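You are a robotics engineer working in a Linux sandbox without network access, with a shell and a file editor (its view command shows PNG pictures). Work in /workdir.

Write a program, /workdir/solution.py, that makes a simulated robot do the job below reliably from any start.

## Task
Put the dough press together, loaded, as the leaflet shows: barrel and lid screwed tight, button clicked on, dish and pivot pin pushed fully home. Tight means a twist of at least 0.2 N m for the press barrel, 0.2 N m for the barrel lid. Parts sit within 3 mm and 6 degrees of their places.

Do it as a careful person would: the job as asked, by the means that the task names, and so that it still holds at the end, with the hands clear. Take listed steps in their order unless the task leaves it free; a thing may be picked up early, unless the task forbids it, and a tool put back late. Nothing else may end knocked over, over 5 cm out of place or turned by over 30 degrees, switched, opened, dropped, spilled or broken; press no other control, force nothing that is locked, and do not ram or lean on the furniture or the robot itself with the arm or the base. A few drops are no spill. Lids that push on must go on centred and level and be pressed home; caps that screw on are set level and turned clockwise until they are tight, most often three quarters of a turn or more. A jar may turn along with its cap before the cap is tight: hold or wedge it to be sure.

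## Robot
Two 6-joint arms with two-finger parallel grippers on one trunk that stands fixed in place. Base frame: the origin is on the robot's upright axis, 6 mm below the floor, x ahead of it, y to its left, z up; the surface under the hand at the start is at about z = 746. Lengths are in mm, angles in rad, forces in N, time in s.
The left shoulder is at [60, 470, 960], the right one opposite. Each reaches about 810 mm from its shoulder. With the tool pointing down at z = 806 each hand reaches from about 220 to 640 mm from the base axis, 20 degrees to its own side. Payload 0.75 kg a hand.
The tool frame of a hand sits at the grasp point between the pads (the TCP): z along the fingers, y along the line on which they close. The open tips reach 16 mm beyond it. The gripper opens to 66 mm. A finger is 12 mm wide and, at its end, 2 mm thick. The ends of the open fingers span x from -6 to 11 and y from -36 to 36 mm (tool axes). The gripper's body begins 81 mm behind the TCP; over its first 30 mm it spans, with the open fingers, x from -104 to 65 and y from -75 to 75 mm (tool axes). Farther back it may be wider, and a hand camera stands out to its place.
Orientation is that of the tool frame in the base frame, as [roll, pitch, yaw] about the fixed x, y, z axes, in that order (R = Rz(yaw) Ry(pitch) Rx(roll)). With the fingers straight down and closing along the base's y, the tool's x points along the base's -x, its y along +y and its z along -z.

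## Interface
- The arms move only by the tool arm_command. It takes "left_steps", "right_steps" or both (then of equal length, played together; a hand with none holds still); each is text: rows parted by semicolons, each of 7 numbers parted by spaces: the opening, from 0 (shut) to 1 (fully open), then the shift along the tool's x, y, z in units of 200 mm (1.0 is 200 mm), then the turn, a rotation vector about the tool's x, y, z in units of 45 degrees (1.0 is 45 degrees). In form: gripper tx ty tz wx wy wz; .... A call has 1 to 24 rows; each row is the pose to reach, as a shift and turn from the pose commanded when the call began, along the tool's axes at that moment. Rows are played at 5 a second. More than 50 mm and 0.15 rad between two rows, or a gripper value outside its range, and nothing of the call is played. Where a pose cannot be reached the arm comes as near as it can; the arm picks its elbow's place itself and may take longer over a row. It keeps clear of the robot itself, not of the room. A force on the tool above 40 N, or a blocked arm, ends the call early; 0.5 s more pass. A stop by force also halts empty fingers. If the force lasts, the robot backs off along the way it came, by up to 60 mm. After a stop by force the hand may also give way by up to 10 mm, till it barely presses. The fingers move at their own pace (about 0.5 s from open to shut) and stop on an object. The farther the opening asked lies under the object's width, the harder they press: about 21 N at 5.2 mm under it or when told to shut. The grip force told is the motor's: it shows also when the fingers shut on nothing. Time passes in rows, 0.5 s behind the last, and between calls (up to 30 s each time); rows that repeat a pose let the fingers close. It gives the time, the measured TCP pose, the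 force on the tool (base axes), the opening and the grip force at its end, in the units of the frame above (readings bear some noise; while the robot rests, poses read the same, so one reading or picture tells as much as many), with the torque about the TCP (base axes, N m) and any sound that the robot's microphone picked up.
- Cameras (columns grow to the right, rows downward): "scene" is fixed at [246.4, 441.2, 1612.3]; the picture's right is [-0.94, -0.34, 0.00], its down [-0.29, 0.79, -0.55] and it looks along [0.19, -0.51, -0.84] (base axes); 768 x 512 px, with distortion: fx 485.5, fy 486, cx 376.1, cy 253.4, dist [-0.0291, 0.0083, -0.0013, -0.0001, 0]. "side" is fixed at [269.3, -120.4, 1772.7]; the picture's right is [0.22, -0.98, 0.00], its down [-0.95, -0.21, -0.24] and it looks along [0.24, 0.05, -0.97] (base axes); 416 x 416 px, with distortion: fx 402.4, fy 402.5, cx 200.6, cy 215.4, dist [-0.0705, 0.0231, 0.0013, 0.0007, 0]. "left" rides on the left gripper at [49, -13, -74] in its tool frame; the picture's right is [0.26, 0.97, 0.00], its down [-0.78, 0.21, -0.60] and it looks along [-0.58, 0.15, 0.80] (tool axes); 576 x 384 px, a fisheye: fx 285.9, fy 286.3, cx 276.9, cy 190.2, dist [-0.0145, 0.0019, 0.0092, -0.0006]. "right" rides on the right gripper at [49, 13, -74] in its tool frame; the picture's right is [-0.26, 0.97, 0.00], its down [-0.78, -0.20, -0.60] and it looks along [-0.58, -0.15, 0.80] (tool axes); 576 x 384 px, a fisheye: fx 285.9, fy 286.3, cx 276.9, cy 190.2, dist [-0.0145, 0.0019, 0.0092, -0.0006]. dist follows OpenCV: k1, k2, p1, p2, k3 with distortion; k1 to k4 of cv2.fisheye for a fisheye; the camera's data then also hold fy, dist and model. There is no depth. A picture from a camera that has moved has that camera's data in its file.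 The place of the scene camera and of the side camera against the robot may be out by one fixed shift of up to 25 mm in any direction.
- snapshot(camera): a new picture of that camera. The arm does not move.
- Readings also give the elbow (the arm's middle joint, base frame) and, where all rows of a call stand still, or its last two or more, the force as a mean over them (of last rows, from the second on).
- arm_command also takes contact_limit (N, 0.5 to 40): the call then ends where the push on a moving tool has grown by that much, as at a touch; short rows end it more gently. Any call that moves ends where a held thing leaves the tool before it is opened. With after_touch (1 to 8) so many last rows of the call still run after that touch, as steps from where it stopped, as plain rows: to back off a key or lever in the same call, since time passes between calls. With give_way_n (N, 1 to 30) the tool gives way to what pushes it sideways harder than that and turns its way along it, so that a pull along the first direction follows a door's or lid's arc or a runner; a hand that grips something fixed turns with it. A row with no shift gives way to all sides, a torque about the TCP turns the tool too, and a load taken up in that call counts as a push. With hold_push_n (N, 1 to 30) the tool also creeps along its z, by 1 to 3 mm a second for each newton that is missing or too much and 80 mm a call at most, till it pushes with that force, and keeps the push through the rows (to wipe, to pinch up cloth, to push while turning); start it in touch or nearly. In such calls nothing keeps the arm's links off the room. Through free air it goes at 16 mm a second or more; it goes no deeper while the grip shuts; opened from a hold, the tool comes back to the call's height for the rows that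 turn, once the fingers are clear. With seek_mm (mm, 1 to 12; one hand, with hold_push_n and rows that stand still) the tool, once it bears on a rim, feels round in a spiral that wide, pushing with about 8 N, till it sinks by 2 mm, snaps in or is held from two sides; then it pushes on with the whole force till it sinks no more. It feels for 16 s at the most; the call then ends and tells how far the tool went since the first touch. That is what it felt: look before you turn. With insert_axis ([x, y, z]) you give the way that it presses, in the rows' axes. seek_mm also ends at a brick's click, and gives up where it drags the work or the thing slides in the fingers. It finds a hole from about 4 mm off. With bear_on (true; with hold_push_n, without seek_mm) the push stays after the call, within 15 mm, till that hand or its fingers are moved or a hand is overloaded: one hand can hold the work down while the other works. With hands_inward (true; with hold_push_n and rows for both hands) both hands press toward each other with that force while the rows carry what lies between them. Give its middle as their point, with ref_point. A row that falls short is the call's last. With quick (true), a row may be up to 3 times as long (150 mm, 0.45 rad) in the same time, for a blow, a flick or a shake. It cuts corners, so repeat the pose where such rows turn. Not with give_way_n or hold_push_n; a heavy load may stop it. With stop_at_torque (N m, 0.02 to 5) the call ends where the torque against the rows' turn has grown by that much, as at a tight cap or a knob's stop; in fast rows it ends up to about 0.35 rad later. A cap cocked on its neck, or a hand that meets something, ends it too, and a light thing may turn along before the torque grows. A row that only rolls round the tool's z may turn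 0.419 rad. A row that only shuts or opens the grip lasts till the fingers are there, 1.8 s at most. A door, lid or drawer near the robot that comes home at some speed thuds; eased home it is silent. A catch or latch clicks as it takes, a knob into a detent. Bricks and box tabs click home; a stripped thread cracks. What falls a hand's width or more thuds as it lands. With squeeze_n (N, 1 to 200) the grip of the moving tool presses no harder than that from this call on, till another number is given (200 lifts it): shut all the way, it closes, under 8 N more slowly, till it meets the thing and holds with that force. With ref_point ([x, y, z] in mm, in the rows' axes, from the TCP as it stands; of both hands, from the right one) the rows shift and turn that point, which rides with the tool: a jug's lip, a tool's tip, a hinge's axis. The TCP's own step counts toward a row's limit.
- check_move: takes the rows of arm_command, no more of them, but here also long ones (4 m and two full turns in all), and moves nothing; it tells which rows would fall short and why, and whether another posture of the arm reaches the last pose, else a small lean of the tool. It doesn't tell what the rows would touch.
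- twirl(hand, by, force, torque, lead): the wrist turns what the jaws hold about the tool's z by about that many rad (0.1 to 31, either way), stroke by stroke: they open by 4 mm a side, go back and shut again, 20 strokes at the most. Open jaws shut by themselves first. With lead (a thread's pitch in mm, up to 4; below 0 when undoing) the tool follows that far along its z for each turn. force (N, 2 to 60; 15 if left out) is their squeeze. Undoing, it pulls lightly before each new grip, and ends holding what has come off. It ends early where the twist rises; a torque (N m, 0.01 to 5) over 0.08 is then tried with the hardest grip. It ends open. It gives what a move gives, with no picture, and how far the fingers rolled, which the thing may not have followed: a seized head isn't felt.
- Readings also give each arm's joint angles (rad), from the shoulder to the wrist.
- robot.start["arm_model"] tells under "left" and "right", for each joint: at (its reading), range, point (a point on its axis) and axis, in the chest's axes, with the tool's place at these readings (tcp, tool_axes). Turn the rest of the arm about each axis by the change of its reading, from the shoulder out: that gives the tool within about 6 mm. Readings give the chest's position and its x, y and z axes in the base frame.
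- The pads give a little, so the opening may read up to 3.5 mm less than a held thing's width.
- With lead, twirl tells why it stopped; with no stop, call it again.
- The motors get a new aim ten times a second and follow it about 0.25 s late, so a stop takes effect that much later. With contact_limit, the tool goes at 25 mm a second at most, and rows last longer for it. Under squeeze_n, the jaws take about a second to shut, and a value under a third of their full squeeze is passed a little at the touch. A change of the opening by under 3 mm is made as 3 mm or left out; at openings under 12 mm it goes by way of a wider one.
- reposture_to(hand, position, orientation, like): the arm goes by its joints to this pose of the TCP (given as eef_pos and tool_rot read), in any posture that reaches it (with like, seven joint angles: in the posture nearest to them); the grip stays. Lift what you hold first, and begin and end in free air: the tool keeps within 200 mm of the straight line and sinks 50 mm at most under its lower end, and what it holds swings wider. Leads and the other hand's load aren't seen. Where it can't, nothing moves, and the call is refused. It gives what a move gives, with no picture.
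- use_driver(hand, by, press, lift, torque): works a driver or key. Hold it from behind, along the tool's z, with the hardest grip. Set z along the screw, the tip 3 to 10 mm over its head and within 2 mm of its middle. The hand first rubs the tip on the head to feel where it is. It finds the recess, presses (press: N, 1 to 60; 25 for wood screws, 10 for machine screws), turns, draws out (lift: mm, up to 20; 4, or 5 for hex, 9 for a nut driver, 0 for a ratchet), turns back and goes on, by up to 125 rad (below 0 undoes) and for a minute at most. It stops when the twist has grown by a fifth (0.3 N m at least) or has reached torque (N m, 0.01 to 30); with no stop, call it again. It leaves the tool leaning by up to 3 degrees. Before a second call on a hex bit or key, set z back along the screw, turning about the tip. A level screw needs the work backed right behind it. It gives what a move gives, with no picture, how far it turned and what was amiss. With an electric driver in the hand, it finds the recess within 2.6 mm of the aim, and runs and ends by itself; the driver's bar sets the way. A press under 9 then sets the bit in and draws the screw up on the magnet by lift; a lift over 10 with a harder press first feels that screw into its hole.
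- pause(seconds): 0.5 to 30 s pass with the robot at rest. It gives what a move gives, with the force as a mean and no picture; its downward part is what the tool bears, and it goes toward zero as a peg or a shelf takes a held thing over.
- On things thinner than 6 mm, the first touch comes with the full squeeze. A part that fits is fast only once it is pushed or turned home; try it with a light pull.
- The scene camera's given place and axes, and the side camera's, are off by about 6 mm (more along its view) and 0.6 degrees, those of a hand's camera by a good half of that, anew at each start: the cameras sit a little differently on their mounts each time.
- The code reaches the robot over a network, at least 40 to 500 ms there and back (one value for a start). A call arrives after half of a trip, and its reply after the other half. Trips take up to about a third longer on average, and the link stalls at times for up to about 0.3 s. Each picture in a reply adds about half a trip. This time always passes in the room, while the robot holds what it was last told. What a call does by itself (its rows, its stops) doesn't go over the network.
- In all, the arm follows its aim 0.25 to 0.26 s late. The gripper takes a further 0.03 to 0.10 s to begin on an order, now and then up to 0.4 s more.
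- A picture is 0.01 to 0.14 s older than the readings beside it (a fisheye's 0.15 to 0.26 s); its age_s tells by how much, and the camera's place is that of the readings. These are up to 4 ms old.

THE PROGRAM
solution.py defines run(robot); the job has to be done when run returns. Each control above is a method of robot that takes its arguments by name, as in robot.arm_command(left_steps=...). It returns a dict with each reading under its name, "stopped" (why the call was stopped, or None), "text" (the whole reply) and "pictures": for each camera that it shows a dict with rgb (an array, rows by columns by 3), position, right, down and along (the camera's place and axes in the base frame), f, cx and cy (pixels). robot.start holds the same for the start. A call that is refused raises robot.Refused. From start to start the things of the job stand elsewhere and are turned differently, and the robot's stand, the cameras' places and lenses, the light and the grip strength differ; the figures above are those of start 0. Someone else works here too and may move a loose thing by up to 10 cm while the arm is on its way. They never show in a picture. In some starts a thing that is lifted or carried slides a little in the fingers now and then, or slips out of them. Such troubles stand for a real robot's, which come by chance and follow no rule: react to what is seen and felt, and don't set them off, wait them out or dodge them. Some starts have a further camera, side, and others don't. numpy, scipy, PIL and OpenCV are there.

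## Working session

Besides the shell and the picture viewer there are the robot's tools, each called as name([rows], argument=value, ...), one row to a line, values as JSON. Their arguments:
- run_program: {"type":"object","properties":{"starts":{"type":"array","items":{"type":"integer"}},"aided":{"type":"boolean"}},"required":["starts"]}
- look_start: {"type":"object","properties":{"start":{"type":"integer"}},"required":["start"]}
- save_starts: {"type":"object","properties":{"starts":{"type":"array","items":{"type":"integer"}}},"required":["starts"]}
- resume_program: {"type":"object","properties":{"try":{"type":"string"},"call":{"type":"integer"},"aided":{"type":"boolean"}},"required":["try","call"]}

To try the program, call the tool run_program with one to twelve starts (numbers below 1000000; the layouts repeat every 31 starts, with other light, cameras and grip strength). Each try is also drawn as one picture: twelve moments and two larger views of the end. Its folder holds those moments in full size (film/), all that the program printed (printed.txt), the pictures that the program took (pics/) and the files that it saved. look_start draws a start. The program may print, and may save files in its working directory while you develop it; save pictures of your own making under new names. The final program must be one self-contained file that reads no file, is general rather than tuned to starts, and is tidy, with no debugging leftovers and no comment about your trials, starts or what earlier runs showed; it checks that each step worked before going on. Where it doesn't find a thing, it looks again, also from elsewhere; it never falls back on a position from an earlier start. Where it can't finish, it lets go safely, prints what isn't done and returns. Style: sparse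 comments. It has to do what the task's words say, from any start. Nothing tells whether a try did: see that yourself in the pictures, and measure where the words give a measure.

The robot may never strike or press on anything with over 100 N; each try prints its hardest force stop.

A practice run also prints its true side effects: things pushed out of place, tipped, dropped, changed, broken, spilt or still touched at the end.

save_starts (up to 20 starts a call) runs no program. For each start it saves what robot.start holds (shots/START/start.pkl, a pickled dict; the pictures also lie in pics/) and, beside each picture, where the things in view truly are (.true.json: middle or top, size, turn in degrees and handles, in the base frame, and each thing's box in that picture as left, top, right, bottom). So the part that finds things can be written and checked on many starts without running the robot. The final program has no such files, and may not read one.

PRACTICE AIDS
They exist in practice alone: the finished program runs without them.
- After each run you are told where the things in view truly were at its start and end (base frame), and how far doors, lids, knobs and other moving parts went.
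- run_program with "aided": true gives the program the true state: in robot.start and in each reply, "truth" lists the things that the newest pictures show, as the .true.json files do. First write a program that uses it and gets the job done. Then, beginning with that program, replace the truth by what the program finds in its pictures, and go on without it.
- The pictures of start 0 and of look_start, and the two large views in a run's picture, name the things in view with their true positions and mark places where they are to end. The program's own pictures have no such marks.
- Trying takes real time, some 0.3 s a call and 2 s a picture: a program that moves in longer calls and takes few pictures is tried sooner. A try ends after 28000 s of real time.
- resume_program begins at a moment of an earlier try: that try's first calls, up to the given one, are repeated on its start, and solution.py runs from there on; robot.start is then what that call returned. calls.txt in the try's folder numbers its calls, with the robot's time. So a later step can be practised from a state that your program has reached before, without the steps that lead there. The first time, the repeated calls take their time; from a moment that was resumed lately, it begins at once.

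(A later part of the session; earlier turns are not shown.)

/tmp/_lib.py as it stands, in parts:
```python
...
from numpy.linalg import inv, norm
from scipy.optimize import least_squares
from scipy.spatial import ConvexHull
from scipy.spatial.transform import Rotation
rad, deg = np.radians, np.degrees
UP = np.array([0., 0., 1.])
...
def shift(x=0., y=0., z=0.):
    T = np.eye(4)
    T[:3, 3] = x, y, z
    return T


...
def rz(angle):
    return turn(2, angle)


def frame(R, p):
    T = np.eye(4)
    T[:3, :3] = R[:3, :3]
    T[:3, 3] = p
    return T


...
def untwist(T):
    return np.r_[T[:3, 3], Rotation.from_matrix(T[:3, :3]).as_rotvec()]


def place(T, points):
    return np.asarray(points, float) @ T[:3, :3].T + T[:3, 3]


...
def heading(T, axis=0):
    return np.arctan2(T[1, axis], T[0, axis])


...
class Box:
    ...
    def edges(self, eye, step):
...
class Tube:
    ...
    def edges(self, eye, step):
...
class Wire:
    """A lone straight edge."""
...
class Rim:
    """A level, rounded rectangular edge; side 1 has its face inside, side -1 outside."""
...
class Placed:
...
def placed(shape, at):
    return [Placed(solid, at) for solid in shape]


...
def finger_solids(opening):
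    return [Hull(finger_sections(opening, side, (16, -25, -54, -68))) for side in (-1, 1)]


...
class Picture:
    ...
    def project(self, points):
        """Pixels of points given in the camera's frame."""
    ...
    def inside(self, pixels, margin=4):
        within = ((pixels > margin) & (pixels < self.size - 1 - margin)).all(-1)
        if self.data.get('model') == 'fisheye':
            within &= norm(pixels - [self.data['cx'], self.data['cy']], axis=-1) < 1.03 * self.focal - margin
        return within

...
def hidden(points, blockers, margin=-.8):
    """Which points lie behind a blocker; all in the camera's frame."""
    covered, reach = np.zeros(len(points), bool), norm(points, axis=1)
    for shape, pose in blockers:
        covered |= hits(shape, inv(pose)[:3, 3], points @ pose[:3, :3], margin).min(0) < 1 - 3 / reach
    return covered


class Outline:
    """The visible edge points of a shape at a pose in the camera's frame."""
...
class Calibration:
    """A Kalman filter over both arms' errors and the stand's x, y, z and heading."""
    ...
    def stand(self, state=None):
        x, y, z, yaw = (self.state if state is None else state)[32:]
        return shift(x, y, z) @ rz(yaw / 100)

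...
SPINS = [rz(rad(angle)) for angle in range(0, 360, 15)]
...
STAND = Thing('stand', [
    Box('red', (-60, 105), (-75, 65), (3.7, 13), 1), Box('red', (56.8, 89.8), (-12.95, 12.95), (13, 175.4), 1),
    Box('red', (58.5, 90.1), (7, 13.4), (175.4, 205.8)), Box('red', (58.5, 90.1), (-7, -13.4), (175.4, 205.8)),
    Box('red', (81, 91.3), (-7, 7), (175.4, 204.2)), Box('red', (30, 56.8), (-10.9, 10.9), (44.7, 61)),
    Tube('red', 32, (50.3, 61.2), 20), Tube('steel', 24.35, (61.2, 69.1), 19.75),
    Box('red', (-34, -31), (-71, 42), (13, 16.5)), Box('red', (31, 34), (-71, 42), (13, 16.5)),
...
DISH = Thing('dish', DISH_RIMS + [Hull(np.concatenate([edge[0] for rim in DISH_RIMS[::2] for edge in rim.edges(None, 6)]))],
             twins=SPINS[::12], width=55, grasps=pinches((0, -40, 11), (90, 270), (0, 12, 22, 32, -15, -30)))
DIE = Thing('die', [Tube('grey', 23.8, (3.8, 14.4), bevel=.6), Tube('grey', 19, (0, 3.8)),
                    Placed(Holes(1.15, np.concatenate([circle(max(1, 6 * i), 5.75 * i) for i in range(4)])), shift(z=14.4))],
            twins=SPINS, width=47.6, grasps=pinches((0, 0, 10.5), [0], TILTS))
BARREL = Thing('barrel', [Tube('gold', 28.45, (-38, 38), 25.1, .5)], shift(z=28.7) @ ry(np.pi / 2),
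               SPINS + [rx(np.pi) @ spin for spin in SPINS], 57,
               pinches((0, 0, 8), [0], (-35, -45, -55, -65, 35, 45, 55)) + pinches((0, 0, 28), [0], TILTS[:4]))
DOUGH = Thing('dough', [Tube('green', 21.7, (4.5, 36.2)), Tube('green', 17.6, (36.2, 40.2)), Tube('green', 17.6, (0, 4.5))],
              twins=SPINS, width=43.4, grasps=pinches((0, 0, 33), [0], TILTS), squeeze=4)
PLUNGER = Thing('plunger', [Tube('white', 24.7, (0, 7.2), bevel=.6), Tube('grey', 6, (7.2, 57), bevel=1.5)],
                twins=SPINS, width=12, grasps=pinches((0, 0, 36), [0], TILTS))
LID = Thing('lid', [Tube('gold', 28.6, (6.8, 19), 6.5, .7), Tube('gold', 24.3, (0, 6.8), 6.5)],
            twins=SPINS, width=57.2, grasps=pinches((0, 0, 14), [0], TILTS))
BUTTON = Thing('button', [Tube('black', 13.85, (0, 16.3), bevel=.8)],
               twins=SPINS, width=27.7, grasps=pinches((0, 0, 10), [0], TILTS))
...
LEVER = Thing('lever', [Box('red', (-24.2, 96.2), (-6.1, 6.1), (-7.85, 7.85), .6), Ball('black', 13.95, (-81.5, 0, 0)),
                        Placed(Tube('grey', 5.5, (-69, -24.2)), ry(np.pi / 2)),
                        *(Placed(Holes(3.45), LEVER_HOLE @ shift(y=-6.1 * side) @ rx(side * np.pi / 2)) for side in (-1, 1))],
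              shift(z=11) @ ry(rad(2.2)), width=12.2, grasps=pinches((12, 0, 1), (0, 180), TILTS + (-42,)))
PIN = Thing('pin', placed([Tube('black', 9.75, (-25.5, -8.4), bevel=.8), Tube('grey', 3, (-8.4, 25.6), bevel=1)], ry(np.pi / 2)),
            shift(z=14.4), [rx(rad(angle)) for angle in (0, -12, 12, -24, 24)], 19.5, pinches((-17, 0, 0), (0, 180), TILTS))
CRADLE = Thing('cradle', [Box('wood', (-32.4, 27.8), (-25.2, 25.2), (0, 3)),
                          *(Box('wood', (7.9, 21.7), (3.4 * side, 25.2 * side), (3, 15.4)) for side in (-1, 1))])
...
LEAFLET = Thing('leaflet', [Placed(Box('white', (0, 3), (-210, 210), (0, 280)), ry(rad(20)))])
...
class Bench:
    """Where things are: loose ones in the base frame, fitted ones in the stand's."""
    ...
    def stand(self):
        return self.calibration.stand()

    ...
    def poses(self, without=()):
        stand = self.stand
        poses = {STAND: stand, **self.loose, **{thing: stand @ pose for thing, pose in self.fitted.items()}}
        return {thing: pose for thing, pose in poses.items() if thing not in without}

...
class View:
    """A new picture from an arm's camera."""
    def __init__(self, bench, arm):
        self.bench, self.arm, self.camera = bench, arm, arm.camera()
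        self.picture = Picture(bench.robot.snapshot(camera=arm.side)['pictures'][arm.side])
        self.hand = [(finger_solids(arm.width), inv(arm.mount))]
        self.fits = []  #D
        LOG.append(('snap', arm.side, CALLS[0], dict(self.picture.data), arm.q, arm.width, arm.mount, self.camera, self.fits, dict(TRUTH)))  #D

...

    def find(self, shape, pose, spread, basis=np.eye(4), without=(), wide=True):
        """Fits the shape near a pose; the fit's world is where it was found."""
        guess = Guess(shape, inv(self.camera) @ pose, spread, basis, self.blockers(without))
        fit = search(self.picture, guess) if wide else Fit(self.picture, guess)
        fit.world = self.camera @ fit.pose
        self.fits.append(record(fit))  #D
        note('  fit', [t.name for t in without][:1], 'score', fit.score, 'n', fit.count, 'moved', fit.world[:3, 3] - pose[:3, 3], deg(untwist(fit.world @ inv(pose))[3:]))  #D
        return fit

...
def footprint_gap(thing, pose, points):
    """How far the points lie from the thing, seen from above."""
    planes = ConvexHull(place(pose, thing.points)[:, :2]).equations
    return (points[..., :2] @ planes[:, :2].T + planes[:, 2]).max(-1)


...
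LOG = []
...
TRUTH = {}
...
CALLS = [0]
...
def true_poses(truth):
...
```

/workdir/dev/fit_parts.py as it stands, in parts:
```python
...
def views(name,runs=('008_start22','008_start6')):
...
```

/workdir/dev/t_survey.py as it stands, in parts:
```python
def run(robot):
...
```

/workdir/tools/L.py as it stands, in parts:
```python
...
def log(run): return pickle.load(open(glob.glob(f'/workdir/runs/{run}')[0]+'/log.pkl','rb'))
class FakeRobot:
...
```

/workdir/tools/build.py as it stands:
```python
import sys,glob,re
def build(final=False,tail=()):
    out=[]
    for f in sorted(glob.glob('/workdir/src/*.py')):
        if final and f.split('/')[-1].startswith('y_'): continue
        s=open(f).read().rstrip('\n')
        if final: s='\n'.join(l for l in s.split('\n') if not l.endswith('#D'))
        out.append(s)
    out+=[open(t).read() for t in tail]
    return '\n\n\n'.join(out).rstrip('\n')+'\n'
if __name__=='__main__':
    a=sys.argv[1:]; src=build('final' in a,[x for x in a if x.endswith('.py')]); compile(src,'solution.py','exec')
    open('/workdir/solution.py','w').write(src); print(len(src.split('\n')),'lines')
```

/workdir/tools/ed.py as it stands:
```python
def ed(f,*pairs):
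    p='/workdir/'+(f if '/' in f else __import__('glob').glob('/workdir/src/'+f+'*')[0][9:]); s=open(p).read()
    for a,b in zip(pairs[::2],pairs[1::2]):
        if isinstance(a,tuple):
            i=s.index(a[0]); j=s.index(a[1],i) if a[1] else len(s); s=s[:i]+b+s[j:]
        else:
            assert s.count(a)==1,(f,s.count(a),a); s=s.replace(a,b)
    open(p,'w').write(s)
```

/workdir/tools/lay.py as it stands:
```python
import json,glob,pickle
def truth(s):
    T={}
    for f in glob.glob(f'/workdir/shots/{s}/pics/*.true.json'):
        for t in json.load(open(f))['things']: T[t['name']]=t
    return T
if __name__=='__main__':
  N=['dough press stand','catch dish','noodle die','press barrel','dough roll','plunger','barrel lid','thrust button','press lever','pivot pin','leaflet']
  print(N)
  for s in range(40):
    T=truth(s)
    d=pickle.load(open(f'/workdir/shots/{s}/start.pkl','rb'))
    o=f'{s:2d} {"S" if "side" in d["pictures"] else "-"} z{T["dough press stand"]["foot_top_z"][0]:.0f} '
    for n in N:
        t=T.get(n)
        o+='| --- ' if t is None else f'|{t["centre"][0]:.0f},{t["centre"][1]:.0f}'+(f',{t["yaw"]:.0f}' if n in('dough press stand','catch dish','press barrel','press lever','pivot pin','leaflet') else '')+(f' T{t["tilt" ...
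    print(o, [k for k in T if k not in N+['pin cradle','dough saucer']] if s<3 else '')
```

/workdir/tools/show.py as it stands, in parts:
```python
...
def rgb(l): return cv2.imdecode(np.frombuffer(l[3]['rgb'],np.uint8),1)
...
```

View /workdir/v/m.png

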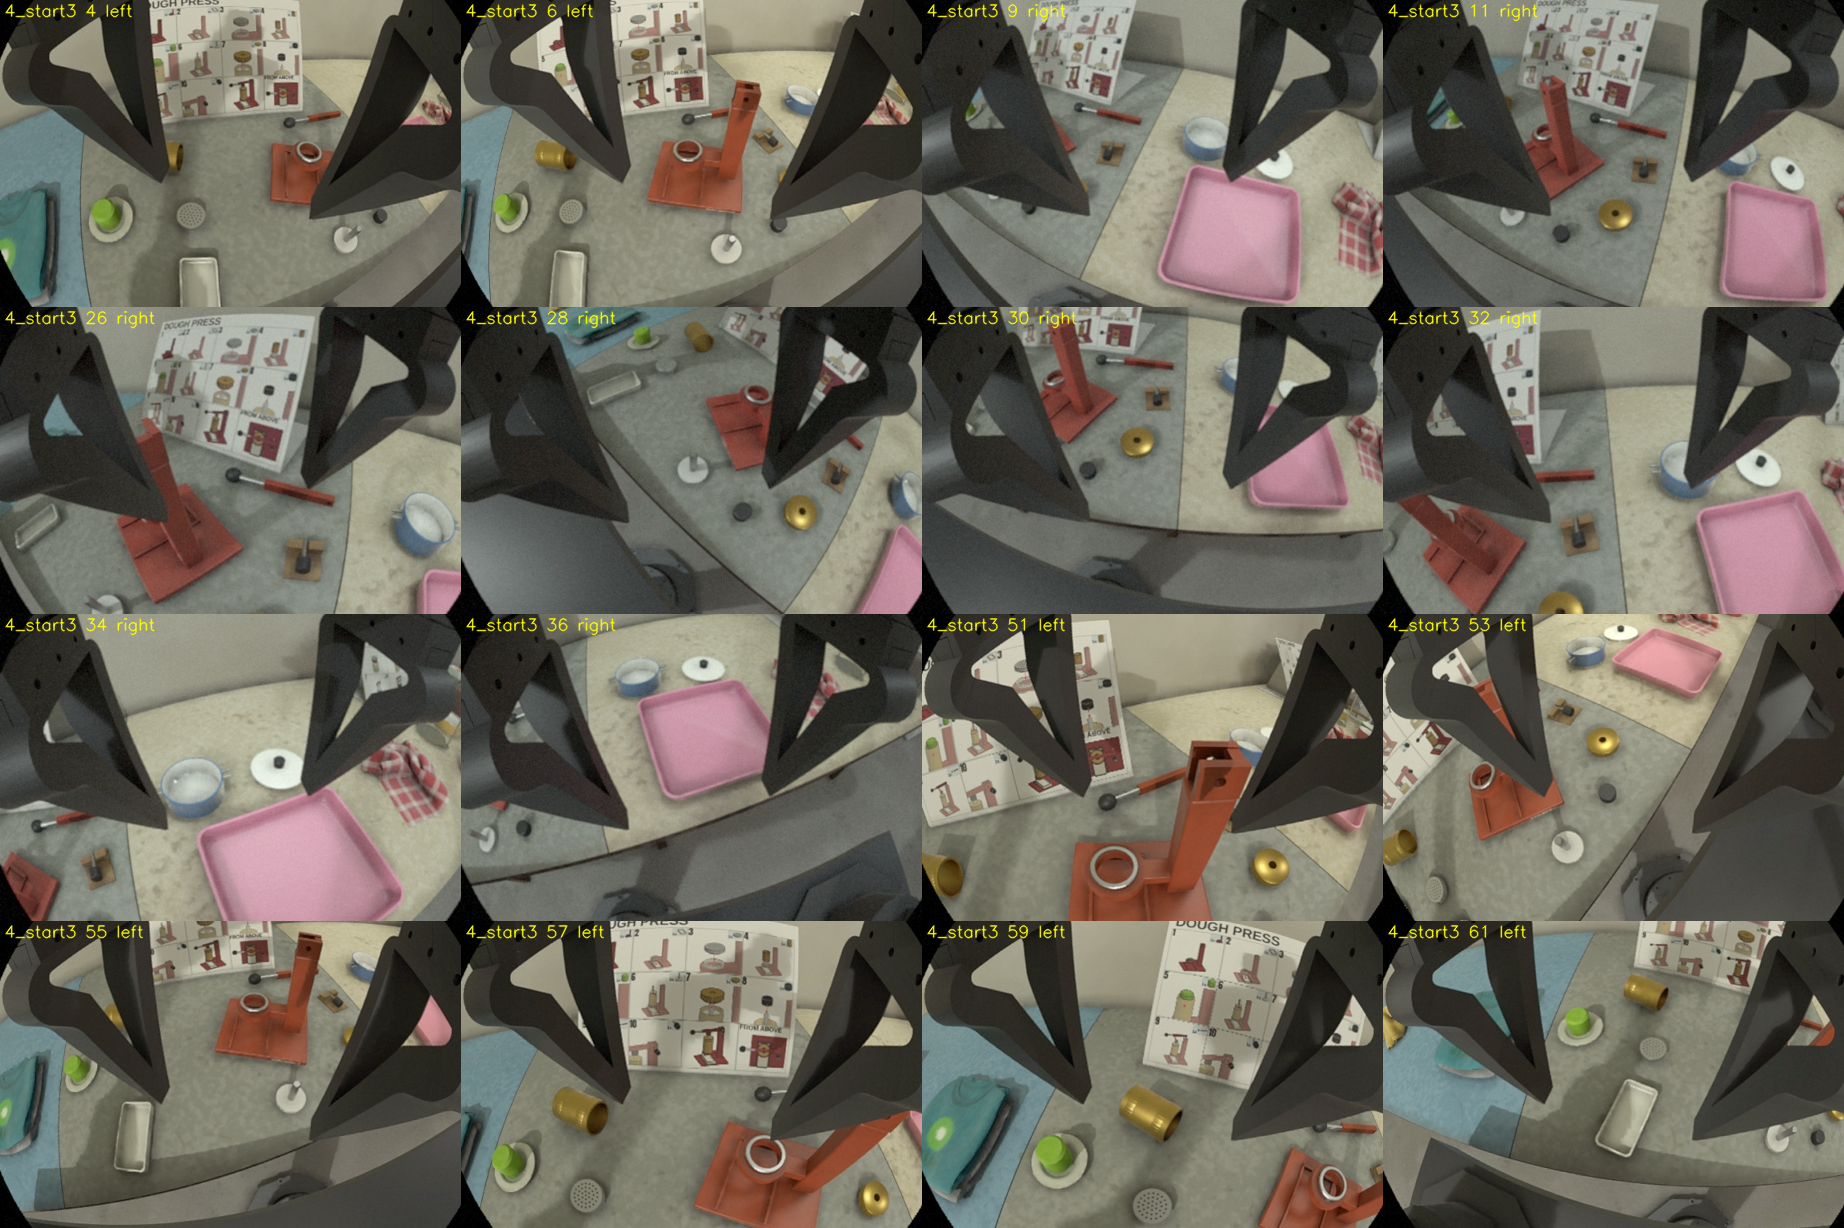

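```bash
cd /workdir && RAW=1 SC=.7 COLS=4 python3 tools/show.py $(for i in 0 1 2 4 5 6 7 8 9 10 11; do echo 024_start$i:6; done) 024_start11:11
```

```text
(no output)
```

View /workdir/v/m.png

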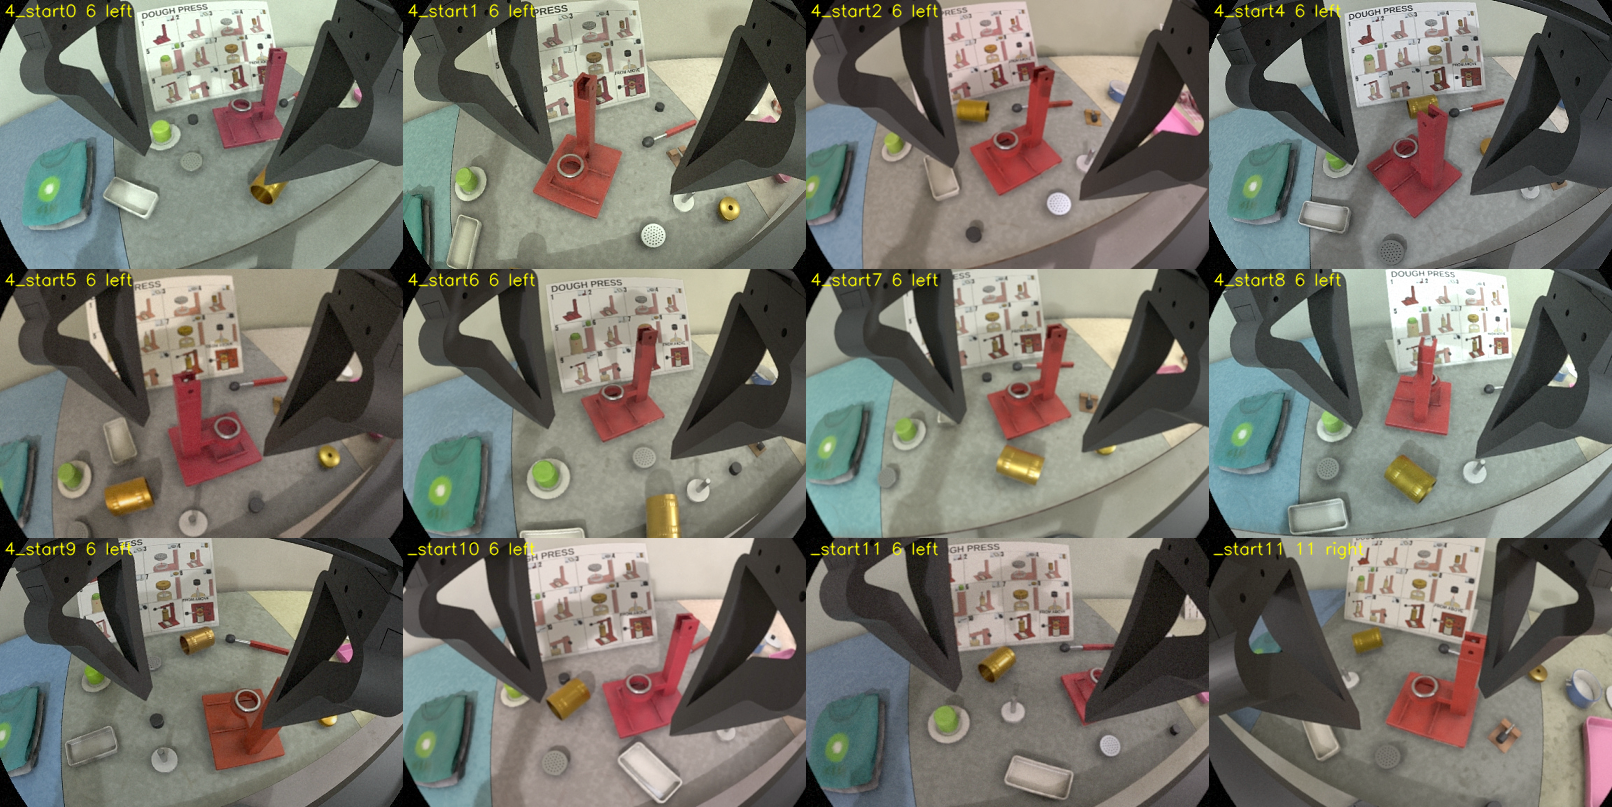

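```bash
cd /workdir && python3 - <<'E'
import sys; sys.path.insert(0,'tools')
from ed import ed
ed('a_','from scipy.optimize import least_squares\n','from scipy.signal import fftconvolve\n')
ed('i_',('        self.bench, self.arm, self.camera = bench','    def find(self'),'''        self.bench, self.arm, self.q = bench, arm, arm.q
        self.picture = Picture(bench.robot.snapshot(camera=arm.side)['pictures'][arm.side])
        self.hand = [(finger_solids(arm.width), inv(arm.mount))]
        self.fits = []  #D
        LOG.append(('snap', arm.side, CALLS[0], dict(self.picture.data), arm.q, arm.width, arm.mount, self.camera, self.fits, dict(TRUTH)))  #D

    @property
    def camera(self):
        return self.arm.camera(self.q)

    def blockers(self, without):
        arm, back = self.arm, inv(self.camera)
        held = [(arm.held.shape, inv(arm.mount) @ arm.hold)] if arm.held else []
        return self.hand + held + [(thing.shape, back @ pose) for thing, pose in self.bench.poses(without).items()]

''')
E
cat > src/ia_survey.py <<'E'
# ---------------------------------------------------------------- finding things on the table

class Survey:
    """Edges from several views, laid on level planes over the table, where outlines seen from above can be matched."""
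    PITCH = 2.5
    GRID = np.stack(np.mgrid[150:780:PITCH, -520:560:PITCH, :1], -1)[:, :, 0]

    def __init__(self, views, table, covers=()):
        self.views, self.table, self.fields, self.open = views, table, {}, []
        for view in views:
            back = inv(view.camera)
            rays = place(back, self.GRID[::4, ::4] + UP * (table + 10))
            blockers = view.hand + [(thing.shape, back @ pose) for thing, pose in covers]
            shown = ~hidden(rays.reshape(-1, 3), blockers, -2).reshape(rays.shape[:2]) & view.picture.inside(view.picture.project(rays))
            self.open.append(cv2.resize(shown * (350 / norm(rays, axis=-1)) ** 3, self.GRID.shape[1::-1]))

    def field(self, kind, height, blur):
        """The mean outward direction of the tint's edges, as complex numbers; squared where the sign is unknown."""
        if (kind, height, blur) not in self.fields:
            total = 0
            for view, weight in zip(self.views, self.open):
                pixels = view.picture.project(place(inv(view.camera), self.GRID + UP * (self.table + height)).astype(np.float32))
                tint = cv2.remap(view.picture.tint(kind), pixels.astype(np.float32), None, cv2.INTER_LINEAR, borderMode=cv2.BORDER_REPLICATE)
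                slope = np.gradient(cv2.GaussianBlur(tint, (0, 0), blur))
                slope = -(slope[0] + 1j * slope[1])
                total = total + weight * (slope / (abs(slope) + .05 / blur)) ** (2 if kind == 'grey' else 1)
            self.fields[kind, height, blur] = total / (sum(self.open) + .3)
        return self.fields[kind, height, blur]

    def proposals(self, shape, rests, count, allowed=True, blur=1):
        """The poses, each a shifted rest, at which the shape's outline is matched best."""
        overhead = Picture(dict(rgb=np.zeros((600, 600, 3)), position=(1, 2, 9000), right=(1, 0, 0), down=(0, -1, 0),
                                along=(0, 0, -1), f=9000, cx=300, cy=300))
        scores = []
        for rest in rests:
            line = Outline(overhead, shape, inv(overhead.pose) @ rest)
            points, normals = place(rest, line.points), line.normal @ [1, -1j]
            cells, levels = (points[:, :2] / self.PITCH).round().astype(int), (points[:, 2] / 7.5).round() * 7.5
            reach, total, used = abs(cells).max(), 0, 0
            for kind, level in set(zip(line.kind, levels)):
                if kind not in ('crease', 'hole') and level < 55:
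                    rows, pattern = (line.kind == kind) & (levels == level), np.zeros((2 * reach + 1,) * 2, np.complex64)
                    np.add.at(pattern, tuple((reach - cells[rows]).T), normals[rows].conj() ** (2 if kind == 'grey' else 1))
                    total, used = total + fftconvolve(self.field(kind, level, blur), pattern, 'same').real, used + rows.sum()
            scores.append(total / used * allowed)
        best, turns, found = np.max(scores, 0), np.argmax(scores, 0), []
        for _ in range(count):
            cell = np.unravel_index(best.argmax(), best.shape)
            found.append((best[cell], shift(*self.GRID[cell] + UP * self.table) @ rests[turns[cell]]))
            best[norm(self.GRID - self.GRID[cell], axis=-1) < 25] = -1
        return found
E
cat > dev/sv.py <<'E'
import sys; sys.path.insert(0,'/workdir/tools')
import L
from L import *
from show import rgb
def load(run):
    lg=log(run); n=int(run.split('start')[1])%31
    b=Bench(FakeRobot(n)); S=[l for l in lg if l[0]=='snap']; cal=[l for l in lg if l[0]=='cal'][0]
    b.calibration=Calibration(b.arms,np.eye(4)); b.calibration.state,b.calibration.covariance=cal[1:]
    for i,a in enumerate(b.arms): a.errors=cal[1][16*i:16*i+16]
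    V=[]
    for l in S:
        if l[1]=='scene': continue
        v=View.__new__(View); v.bench=b; v.arm=getattr(b,l[1]); v.q=l[4]; v.arm.mount=l[6]; v.picture=Picture({**l[3],'rgb':rgb(l)})
        v.hand=[(finger_solids(l[5]),inv(l[6]))]; v.fits=[]; v.call=l[2]; v.nf=len(l[8]); V.append(v)
    P=true_poses(S[-1][9]); D=b.stand@inv(P[STAND]); b.true=P
    return b,V,{t:D@p for t,p in P.items()}
E
cat > /tmp/a.py <<'E'
import sys; sys.path.insert(0,'/workdir/dev')
from sv import *
from multiprocessing import Pool
def one(n):
    b,V,P=load(f'024_start{n}'); t0=time.time()
    s=Survey([v for v in V if not v.nf],b.table,[(STAND,b.stand)]); out=f'{n:2d} '
    for t in (LEAFLET,DISH,DIE,BARREL,DOUGH,PLUNGER,LID,BUTTON,LEVER,PIN):
        sh=t.shape; rest=t.rest
        if t is PIN: sh=sh+placed(CRADLE.shape,inv(PIN.rest))
        if t is DOUGH: rest=shift(z=5)
        spins=SPINS[:1] if t.twins is SPINS else SPINS[:12] if t in(DISH,BARREL) else [rz(rad(a)) for a in range(-30,31,3)] if t is LEAFLET else [rz(rad(a)) for a in range(0,360,5)] if t is LEVER else SPINS
        pr=s.proposals(sh,[r@rest for r in spins],4,blur=2 if t in(BARREL,LEAFLET) else 1)
        if t not in P: continue
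        d=[norm((p-P[t])[:2,3]) for _,p in pr]; k=int(np.argmin(d))
        out+=f'|{t.name[:3]} {"#"+str(k) if k else "  "} {d[k]:2.0f} {pr[k][0]*100:2.0f}/{pr[int(k==0)][0]*100:2.0f} '
    print(out,round(time.time()-t0),flush=True)
with Pool(2) as p: p.map(one,range(12),1)
E
python3 /tmp/a.py
```

```text
 1 |lea     5 66/53 |dis     2 16/10 |die     1 40/38 |bar     1 61/39 |dou     1 50/31 |plu     2 58/48 |lid     2 54/26 |but #2 11 51/67 |lev     4 58/37 |pin     2 46/26  8
 0 |lea     4 72/57 |dis     3 20/13 |die #1  1 37/45 |bar     1 60/43 |dou     2 49/34 |plu     1 63/47 |lid     2 49/39 |but #3  4 45/73 |lev     4 48/34 |pin     3 49/28  9
 2 |lea #2 535 59/61 |dis     2 14/13 |die     1 40/34 |bar     5 45/34 |dou     0 44/29 |plu     1 56/52 |lid     2 54/35 |but #1  4 59/74 |lev     5 48/34 |pin     2 49/28  8
 3 |lea     4 68/62 |dis     1 17/11 |die     1 43/43 |bar     3 47/37 |dou     2 52/35 |plu     3 56/53 |lid     4 37/35 |but    190 70/63 |lev     7 44/28 |pin     1 46/25  8
 4 |lea     4 70/63 |dis     5 13/10 |die #2 185 23/32 |bar     0 46/37 |dou     1 54/30 |plu     3 54/40 |lid     2 47/31 |but #1  6 55/67 |lev     2 47/35 |pin     3 51/30  9
 5 |lea     4 75/57 |dis     2 16/11 |die #1  1 33/42 |bar     1 56/43 |dou     2 53/25 |plu     0 62/43 |lid     4 54/34 |but    259 69/52 |lev     4 58/35 |pin     3 51/26  9
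 6 |lea     3 69/57 |dis #1  3 14/15 |die #1  2 31/44 |bar     1 59/46 |dou     2 52/30 |plu     1 63/39 |lid     1 51/28 |but #2  5 51/67 |lev     4 55/37 |pin     2 53/28  9
 7 |lea     2 65/59 |dis     2 16/ 9 |die #2 118 20/31 |bar     2 52/37 |dou     4 47/31 |plu     3 52/32 |lid     3 39/25 |but #1 11 51/68 |lev     2 41/33 |pin     2 49/25  9
 9 |lea     3 68/57 |dis     6 14/11 |die #3 152 20/36 |bar     5 42/34 |dou     4 51/40 |plu     3 57/33 |lid     3 56/29 |but #1  2 56/68 |lev     3 52/38 |pin     1 48/30  10
 8 |lea     1 72/58 |dis     2 24/14 |die #2  2 31/37 |bar     3 60/41 |dou     1 51/28 |plu     2 58/45 |lid     4 50/44 |but #3 119 46/72 |lev     5 53/38 |pin     1 49/30  11
10 |lea     6 67/60 |dis     2 15/12 |die #2  2 28/31 |bar     1 60/44 |dou     1 48/33 |plu     3 56/42 |lid     1 47/28 |but #3  7 48/69 |lev     2 52/40 |pin     3 51/28  9
11 |lea     4 65/56 |dis     7 12/ 9 |die #1  1 30/40 |bar     3 50/44 |dou     3 54/29 |plu     2 61/41 |lid #1  9 28/30 |but #2  6 43/66 |lev     1 40/34 |pin     3 48/26  9
```

```bash
cd /workdir && python3 - <<'E'
import sys; sys.path.insert(0,'tools')
from ed import ed
ed('d_',"""    return -np.log(total)


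""","""    if name == 'dotted':
        (a, b), (_, c) = (np.gradient(slope) for slope in np.gradient(np.log(total)))
        return .5 * np.log(cv2.GaussianBlur(np.maximum(a + c - 1.5 * np.hypot(a - c, 2 * b), 0), (0, 0), 2) + .002)
    return -np.log(total)


""")
E
cat > /tmp/a.py <<'E'
import sys; sys.path.insert(0,'/workdir/dev')
from sv import *
from multiprocessing import Pool
def one(n):
    b,V,P=load(f'024_start{n}'); t0=time.time()
    s=Survey([v for v in V if not v.nf],b.table,[(STAND,b.stand)]); out=f'{n:2d} '
    allowed=footprint_gap(STAND,b.stand,s.GRID)>5
    for t in (LEAFLET,BARREL,LID,DOUGH,LEVER,PIN,DISH,PLUNGER,BUTTON,DIE):
        sh=t.shape; rest=t.rest
        if t is PIN: sh=sh+placed(CRADLE.shape,inv(PIN.rest))
        if t is DOUGH: rest=shift(z=5)
        plan={DISH:sh[:1],DIE:[Tube('dotted',19.5,(14,14.4))]}.get(t,sh)
        spins=SPINS[:1] if t.twins is SPINS else SPINS[:12] if t in(DISH,BARREL) else [rz(rad(a)) for a in range(-30,31,3)] if t is LEAFLET else [rz(rad(a)) for a in range(0,360,5)] if t is LEVER else SPINS
        pr=s.proposals(plan,[r@rest for r in spins],4,allowed,blur=2 if t in(BARREL,LEAFLET) else 1)
        sc=[]
        for v,p in pr:
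            cell=tuple(((p[:2,3]-s.GRID[0,0,:2])/s.PITCH).astype(int))
            vs=sorted(zip(s.views,s.open),key=lambda x:-x[1][cell])[:3]
            F=[x.find(sh,p,(3,3,1.5,.4,.4,25 if t is DIE else .1 if t.twins is SPINS else 3),frame(p.T,0),[t],t is DIE) for x,_ in vs]
            sc.append((np.mean([f.score for f in F]),np.mean([f.merit for f in F])))
        if t not in P: continue
        d=[norm((p-P[t])[:2,3]) for _,p in pr]; k=int(np.argmin(d)); o=max((i for i in range(4) if i!=k),key=lambda i:sc[i][0])
        f=lambda i:f'{pr[i][0]*100:2.0f},{sc[i][0]*100:2.0f},{sc[i][1]*100:2.0f}'
        out+=f'|{t.name[:3]}{"#"+str(k) if k else "  "}{d[k]:2.0f} {f(k)}/{f(o)}'
        b.loose[t]=P[t]; allowed=allowed&(footprint_gap(t,P[t],s.GRID)>8)
    print(out,round(time.time()-t0),flush=True)
with Pool(2) as p: p.map(one,range(12),1)
E
python3 /tmp/a.py
```

```text
 1 |lea   5 66,77,62/51,19,14|bar   1 61,63,41/39,23,18|lid   2 54,86,56/26,37,27|dou   1 50,90,56/31,19,13|lev   4 58,84,61/37,59,45|pin   2 46,86,54/19,31,20|dis#3 0 35,88,63/40,23,19|plu   2 58,86,58/48,81,47|but  11 51,98,65/44,40,21|die   2 72,92,56/29,20,14 10
 0 |lea   4 72,66,54/57,52,46|bar   1 60,95,63/43,21,15|lid   2 49,95,64/24,45,29|dou   2 49,92,59/29,33,20|lev   4 48,81,60/32,43,30|pin   3 49,84,55/17,33,22|dis   3 56,82,63/41,41,32|plu   1 63,93,62/47,67,44|but#2 4 45,99,68/43,42,24|die   1 68,93,60/26,23,16 10
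 2 |lea#2535 59,56,48/59,63,55|bar   5 45,93,62/34,28,18|lid   2 54,96,64/23,44,26|dou   0 44,86,56/29,21,15|lev   5 48,48,36/34,40,26|pin   2 49,88,58/19,42,27|dis#3309 41,20,16/43,12,11|plu   1 56,89,59/52,59,39|but   4 59,97,64/42,37,21|die   1 73,70,37/27,23,16 10
 3 |lea   4 68,60,48/61,42,28|bar   3 47,80,52/37,27,19|lid   4 37,92,58/26,43,28|dou   2 52,92,57/35,21,14|lev   7 44,77,55/28,38,29|pin   1 46,81,49/17,30,19|dis   1 60,87,60/36,51,34|plu   3 56,87,58/53,71,46|but#1 5 47,98,61/63,41,28|die   1 73,86,52/55,20,16 10
 4 |lea   4 70,69,54/57,48,33|bar   0 46,80,51/36,27,18|lid   2 47,92,59/25,42,29|dou   1 54,92,58/23,18,13|lev   2 47,80,59/34,67,50|pin   3 51,83,53/19,34,24|dis#1 9 36,63,47/34,23,17|plu   3 54,86,55/34,32,19|but   6 55,97,65/44,38,24|die   1 66,91,47/32,28,18 10
 5 |lea   4 75,56,48/56,54,46|bar   1 56,89,56/43,21,16|lid   4 54,82,52/30,41,26|dou   2 53,83,50/22,26,17|lev   4 58,82,59/35,65,47|pin   3 51,86,51/19,32,21|dis#2337 48,27,21/50,24,20|plu   0 62,94,62/43,58,35|but#1 4 39,81,45/44,42,23|die   3 52,51,28/31,26,16 10
 6 |lea   3 69,77,56/57,34,30|bar   1 59,88,59/46,18,12|lid   1 51,97,64/25,40,26|dou   2 52,92,58/26,15,11|lev   4 55,88,60/37,65,48|pin   2 53,87,54/18,41,26|dis   1 60,82,60/37,36,27|plu   1 63,94,64/37,56,32|but   5 51,97,64/47,43,26|die   2 76,90,47/29,25,17 10
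 7 |lea   2 65,77,62/59,65,58|bar   2 52,86,56/37,25,18|lid   3 39,95,63/24,43,28|dou   4 47,89,57/31,14,10|lev   2 41,83,59/31,27,18|pin   2 49,83,53/16,36,23|dis  399 42,17,16/38,27,21|plu   3 52,87,57/29,29,17|but  11 51,80,44/40,31,19|die   4 57,53,32/24,23,15 10
 8 |lea   1 72,71,59/56,65,54|bar   3 60,94,63/38,24,17|lid   4 50,92,62/21,38,25|dou   1 51,91,55/27,26,16|lev   5 53,65,48/36,62,49|pin   1 49,83,51/19,28,18|dis   3 59,87,62/42,24,20|plu   2 58,87,59/41,66,40|but#3 2 40,99,67/47,50,29|die   2 69,79,44/32,26,17 10
 9 |lea   3 68,76,60/55,56,44|bar   5 42,80,51/34,30,19|lid   3 56,93,62/25,50,31|dou   4 51,93,59/40,20,14|lev   3 52,82,58/38,63,45|pin   1 48,87,54/19,30,19|dis#1208 51,25,20/49,22,18|plu   3 57,85,56/32,25,16|but   2 56,97,68/43,52,26|die   4 59,60,32/34,24,16 10
11 |lea   4 65,62,51/52,55,46|bar   3 50,83,55/44,25,17|lid#1 9 28,94,63/30,39,25|dou   3 54,92,59/24,20,12|lev   1 40,77,55/34,38,24|pin   3 48,84,52/17,27,18|dis   7 55,81,57/47,33,23|plu   2 61,84,56/41,65,41|but#1 6 43,93,54/47,35,19|die   1 56,76,39/25,19,13 10
10 |lea   6 67,48,39/58,52,33|bar   1 60,93,60/44,30,20|lid   1 47,95,61/26,46,29|dou   1 48,91,57/33,21,15|lev   2 52,80,60/36,42,26|pin   3 51,82,56/18,27,19|dis#2 4 51,69,51/53,28,22|plu   3 56,93,62/36,60,35|but#1 7 48,96,57/43,43,24|die   2 65,51,30/31,19,13 10
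```

```bash
cd /workdir && cat > src/ia_survey.py <<'E'
# ---------------------------------------------------------------- finding things on the table

def disc(tint, radius, z):
    return Rim(tint, (radius, radius), radius, z)


# What each thing shows from above as it lies on the table, in the order in which they are sought.
MARKS = {STAND: [Placed(Rim('red', (82.5, 70), 1, 10), shift(22.5, -5))],
         LEAFLET: [Wire('white', (0, -210, 0), (0, 210, 0), (-1, 0, 0)),
                   *(Wire('white', (30, 210 * side, 100), (45, 210 * side, 100), (0, side, 0)) for side in (-1, 1))],
         BARREL: [Rim('gold', (40, 30), 6, 28)], LID: [disc('gold', 29, 12)],
         DOUGH: [disc('green', 23, 25), disc('white', 45, 12)],
         LEVER: [Placed(Rim('red', (60, 8), 1, 10), shift(36)), Placed(disc('black', 15, 12), shift(-81.5))],
         PIN: [Placed(Rim('wood', (30, 25), 1, 4), shift(-2))],
         DISH: [Rim('white', (29, 58), 9, 16), Rim('white', (23, 52), 4, 16, -1)], DIE: [disc('dotted', 19.5, 14)],
         PLUNGER: [disc('white', 24.7, 5)], BUTTON: [disc('black', 15, 8)]}
HEADINGS = [rz(rad(angle)) for angle in range(0, 360, 5)]


class Survey:
    """Edges from several views, laid on level planes over the table, where the things' marks can be matched."""
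    PITCH = 2.5
    GRID = np.stack(np.mgrid[150:800:PITCH, -520:580:PITCH, :1], -1)[:, :, 0]

    def __init__(self, views, table, covers=()):
        self.views, self.table, self.fields, self.weights = views, table, {}, []
        for view in views:
            back = inv(view.camera)
            rays = place(back, self.GRID[::4, ::4] + UP * (table + 10))
            blockers = view.hand + [(thing.shape, back @ pose) for thing, pose in covers]
            shown = view.picture.inside(view.picture.project(rays))
            shown[shown] = ~hidden(rays[shown], blockers, -2)
            self.weights.append(cv2.resize(shown * (350 / norm(rays, axis=-1)) ** 3, self.GRID.shape[1::-1]))

    def field(self, kind, height):
        """The mean outward direction of the tint's edges, as complex numbers."""
        if (kind, height) not in self.fields:
            total, points = 0, self.GRID + UP * (self.table + height)
            for view, weight in zip(self.views, self.weights):
                pixels = view.picture.project(place(inv(view.camera), points)).astype(np.float32)
                tint = cv2.remap(view.picture.tint(kind), pixels, None, cv2.INTER_LINEAR, borderMode=cv2.BORDER_REPLICATE)
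                slope = np.stack(np.gradient(cv2.GaussianBlur(tint, (0, 0), 1)), -1) @ [-1, -1j]
                total = total + weight * slope / (abs(slope) + .05)
            self.fields[kind, height] = total / (sum(self.weights) + .3)
        return self.fields[kind, height]

    def match(self, marks):
        total, count = 0, 0
        for mark in marks:
            points, _, away = (np.concatenate(column) for column in zip(*mark.edges(UP, self.PITCH)))
            cells = (points[:, :2] / self.PITCH).round().astype(int)
            pattern = np.zeros(2 * abs(cells).max(0) + 1, np.complex64)
            np.add.at(pattern, tuple((abs(cells).max(0) - cells).T), away[:, :2] @ [1, -1j])
            total, count = total + fftconvolve(self.field(mark.tint, points[0, 2]), pattern, 'same').real, count + len(points)
        return total / count

    def proposals(self, thing, spins, allowed, count):
        """The likeliest places on the table, each with the views in the order of how well they show it."""
        scores = np.array([self.match(placed(MARKS[thing], spin)) for spin in spins])
        best = scores.max(0) * allowed
        for _ in range(count):
            i, j = np.unravel_index(best.argmax(), best.shape)
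            order = np.argsort([-weight[i, j] for weight in self.weights])
            self.last = best[i, j]  #D
            yield shift(*self.GRID[i, j] + UP * self.table) @ spins[scores[:, i, j].argmax()], [self.views[k] for k in order]
            best[norm(self.GRID - self.GRID[i, j], axis=-1) < 25] = -1
E
cat > /tmp/a.py <<'E'
import sys; sys.path.insert(0,'/workdir/dev')
from sv import *
from multiprocessing import Pool
def one(n):
    b,V,P=load(f'024_start{n}'); t0=time.time()
    s=Survey([v for v in V[4:] if not v.nf],b.table,[(STAND,b.stand)]); out=f'{n:2d} '
    allowed=footprint_gap(STAND,b.stand,s.GRID)>5
    for t in list(MARKS)[1:]:
        sh=t.shape; rest=t.rest
        if t is PIN: sh=sh+placed(CRADLE.shape,inv(PIN.rest))
        if t is DOUGH: rest=shift(z=5)
        spins=SPINS[:1] if t.twins is SPINS else HEADINGS[:36:2] if t in(DISH,BARREL) else [rz(rad(a)) for a in range(-30,31,2)] if t is LEAFLET else HEADINGS if t is LEVER else SPINS[:6]
        sc=[]
        for p,vs in s.proposals(t,spins,allowed,4):
          for q in (SPINS[::6] if t is PIN else SPINS[:1]):
            p2=p@q@rest
            F=[x.find(sh,p2,(3,3,1.5,.4,.4,25 if t is DIE else .1 if t.twins is SPINS else 4),frame(p2.T,0),[t],t is DIE) for x in vs[:3]]
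            sc.append((s.last,np.mean([f.score for f in F]),np.mean([f.merit for f in F]),norm((p2-P.get(t,p2))[:2,3])+(abs(deg(heading(p2@inv(P[t])))) if t in(PIN,LEVER) else 0)))
        sc.sort(key=lambda x:-x[2]); o=[x for x in sc[1:] if x[3]>15][0]
        f=lambda x:f'{x[0]*100:2.0f},{x[1]*100:2.0f},{x[2]*100:2.0f}'
        out+=f'|{t.name[:3]}{sc[0][3]:3.0f} {f(sc[0])}/{f(o)}'
        if t in P: b.loose[t]=P[t]; allowed=allowed&(footprint_gap(t,P[t],s.GRID)>8)
    out+=f' {time.time()-t0:.0f}\n     stand '
    for a in b.arms: a.errors=np.zeros(16)
    b.loose={}
    for v in V[:4]:
        t0=time.time(); s=Survey([v],746); F=[]
        for p,vs in s.proposals(STAND,HEADINGS[:36],True,2):
            F+=[v.find(STAND.shape,p@shift(22.5,-5)@q@shift(-22.5,5),(10,10,15,3,3,5),shift(20,0,10),[STAND]) for q in SPINS[::6]]
        F.sort(key=lambda f:-f.merit); e=untwist(inv(b.true[STAND])@F[0].world)
        out+=f'| {norm(e[:3]):3.0f} {deg(e[5]):4.0f} sc {F[0].score:.2f} n {F[0].count} next {F[2].score:.2f} {time.time()-t0:.0f}s'
    print(out,flush=True)
with Pool(2) as p: p.map(one,range(12),1)
E
python3 /tmp/a.py
```

```text
 1 |lea  5 59,77,62/54,77,60|bar  3 59,62,41/32,24,18|lid  2 74,86,56/48,38,25|dou  1 58,93,58/23,13,10|lev  3 72,84,61/54,60,46|pin  9 62,87,54/62,49,32|dis  2 42,74,52/19,40,28|die  2 71,84,51/43,23,15|plu  2 68,86,58/39,34,21|but  3 66,99,68/37,49,29 5
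     stand |  18   -3 sc 0.90 n 753 next 0.68 2s|  22   -3 sc 0.90 n 781 next 0.55 2s| 583 -148 sc 0.32 n 122 next 0.27 2s|  16   -8 sc 0.86 n 376 next 0.42 2s
 0 |lea  4 66,78,63/65,51,44|bar  2 62,95,62/33,32,22|lid  1 76,97,65/46,44,27|dou  3 59,92,60/25,27,18|lev  1 64,81,60/47,71,53|pin 13 45,63,43/45,56,38|dis  3 45,79,62/21,46,35|die  1 71,93,60/29,25,17|plu  1 73,88,59/38,33,21|but  2 56,99,68/39,35,21 5
     stand | 539  -80 sc 0.21 n 133 next 0.20 2s|  16    2 sc 0.84 n 709 next 0.42 2s|  16   -5 sc 0.86 n 690 next 0.42 2s|  22   -5 sc 0.85 n 730 next 0.39 2s
 3 |lea578 63,56,48/63,56,47|bar 12 47,55,34/35,31,21|lid  1 70,95,61/46,44,27|dou  3 51,91,60/22,14,10|lev  3 61,84,58/42,68,45|pin  4 65,81,49/65,54,34|dis  1 41,72,50/21,39,28|die  3 70,74,48/52,19,14|plu  3 64,87,58/39,34,22|but  2 66,98,61/57,39,26 5
     stand |   9   -4 sc 0.81 n 421 next 0.42 2s|  11   -4 sc 0.85 n 740 next 0.40 2s| 490 -154 sc 0.35 n 266 next 0.35 2s|   5   -3 sc 0.81 n 471 next 0.38 2s
 2 |lea577 69,63,55/68,63,54|bar 14 40,28,19/29,18,13|lid  2 71,94,63/44,47,29|dou  5 48,85,56/21,15, 9|lev  3 57,87,64/45,59,44|pin  7 47,74,47/47,56,36|dis  4 28,88,62/19,37,25|die  1 73,70,37/32,24,16|plu  1 68,89,59/40,27,17|but  4 68,97,66/44,37,23 5
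     stand |  15    1 sc 0.84 n 656 next 0.46 2s|  23    2 sc 0.79 n 617 next 0.39 2s| 575  169 sc 0.31 n 195 next 0.23 2s|  21    5 sc 0.81 n 628 next 0.41 2s
 4 |lea  4 62,70,54/61,58,39|bar282 31,28,19/37,23,14|lid  2 75,92,59/47,47,29|dou  4 48,91,59/22, 7, 6|lev  3 64,81,59/48,69,52|pin 14 52,84,54/52,46,30|dis  3 38,75,57/21,46,33|die  2 61,72,39/32,28,18|plu  3 61,86,55/40,32,19|but  2 72,97,66/54,44,25 5
     stand |  29   -2 sc 0.86 n 379 next 0.53 2s|  28   -1 sc 0.84 n 652 next 0.41 2s| 634   63 sc 0.32 n 171 next 0.27 2s|  16    3 sc 0.67 n 238 next 0.61 2s
 5 |lea  6 69,62,53/62,51,44|bar  3 50,81,48/35,47,27|lid  2 74,80,52/54,40,26|dou  2 62,87,52/29, 6, 5|lev  3 70,82,59/53,64,47|pin 14 47,78,49/47,56,38|dis  1 27,82,57/19,30,18|die  3 47,33,21/36,26,17|plu  3 71,88,57/38,30,18|but  2 59,86,49/46,52,29 5
     stand |  29    6 sc 0.84 n 262 next 0.54 2s|  30    6 sc 0.88 n 762 next 0.45 2s| 491   92 sc 0.40 n 162 next 0.36 2s|  13    2 sc 0.90 n 354 next 0.51 2s
 6 |lea  3 65,76,55/60,56,45|bar  1 60,91,61/28,28,19|lid  1 70,95,64/43,44,28|dou  1 64,95,61/22, 7, 6|lev  2 74,87,60/52,65,49|pin  3 60,87,54/60,52,37|dis  1 39,83,59/22,22,17|die  2 76,90,47/27,26,17|plu  1 75,92,64/41,26,19|but  2 72,98,66/45,48,28 5
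     stand |  15    0 sc 0.81 n 534 next 0.54 2s|  18    0 sc 0.80 n 660 next 0.36 2s|  25   -3 sc 0.83 n 562 next 0.40 2s|  17   -3 sc 0.87 n 710 next 0.45 2s
 7 |lea569 69,64,57/69,60,51|bar  2 50,87,57/34,38,24|lid  3 72,95,63/48,41,27|dou  6 51,89,59/21,15,10|lev  1 54,83,60/42,59,44|pin  7 40,83,53/40,55,37|dis  5 29,69,45/17,36,24|die  4 58,52,30/45,20,15|plu  4 59,80,53/37,29,17|but  1 62,98,60/35,43,23 6
     stand |  13   -2 sc 0.78 n 536 next 0.51 2s|  16   -2 sc 0.76 n 615 next 0.39 2s|  32   -1 sc 0.77 n 476 next 0.34 2s|  27   -1 sc 0.80 n 643 next 0.43 2s
 8 |lea  1 65,71,60/64,45,36|bar  1 58,93,64/41,38,25|lid  2 73,95,64/40,41,26|dou  2 61,91,56/24,14,11|lev  5 67,81,60/52,63,49|pin 10 64,84,53/64,51,34|dis  3 37,73,50/20,47,32|die  2 64,66,40/28,24,17|plu  2 69,88,60/35,35,21|but  2 66,99,67/51,40,23 5
     stand |  18   -3 sc 0.85 n 523 next 0.50 2s|   7   -2 sc 0.86 n 588 next 0.46 2s| 302  117 sc 0.21 n 194 next 0.21 2s|  12    2 sc 0.87 n 728 next 0.39 2s
 9 |lea628 64,44,39/63,46,39|bar  3 37,58,37/29,32,25|lid  0 70,92,62/46,50,31|dou  5 49,93,60/21,10, 7|lev  2 70,82,58/54,62,45|pin 23 41,64,40/30,31,23|dis  4 33,79,53/24,21,17|die  4 61,60,32/32,25,16|plu  3 64,80,53/38,30,18|but  3 66,97,67/46,52,28 5
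     stand |  27   -2 sc 0.93 n 213 next 0.78 1s|  19   -2 sc 0.85 n 587 next 0.52 2s| 477   10 sc 0.30 n 205 next 0.21 2s|  31    1 sc 0.93 n 434 next 0.74 1s
11 |lea  4 55,62,51/56,33,29|bar  2 48,80,51/33,36,23|lid  2 58,96,63/33,35,22|dou  5 58,94,60/21,12,10|lev  3 54,77,55/50,77,53|pin 13 41,69,42/41,56,34|dis  4 21,80,57/16,25,18|die  2 61,77,39/25,21,15|plu  2 73,84,56/36,28,16|but  2 60,92,54/46,37,23 5
     stand | 416  -90 sc 0.28 n 262 next 0.23 2s|  39   -7 sc 0.72 n 209 next 0.56 2s|  15    2 sc 0.78 n 483 next 0.37 2s|  20    2 sc 0.80 n 547 next 0.43 2s
10 |lea  4 63,65,51/66,32,27|bar  1 59,93,60/35,28,19|lid  1 73,95,63/48,47,29|dou  3 54,90,57/22,11, 8|lev  4 65,80,60/48,63,48|pin  6 58,84,54/58,55,36|dis  2 48,74,55/23,40,29|die  3 58,34,23/33,20,14|plu  3 65,88,58/38,32,20|but  2 58,95,58/54,42,23 5
     stand | 249  -91 sc 0.25 n 152 next 0.19 2s|  15   -1 sc 0.83 n 613 next 0.41 2s| 546  -91 sc 0.31 n 142 next 0.22 2s|  15   -1 sc 0.84 n 642 next 0.43 2s
```

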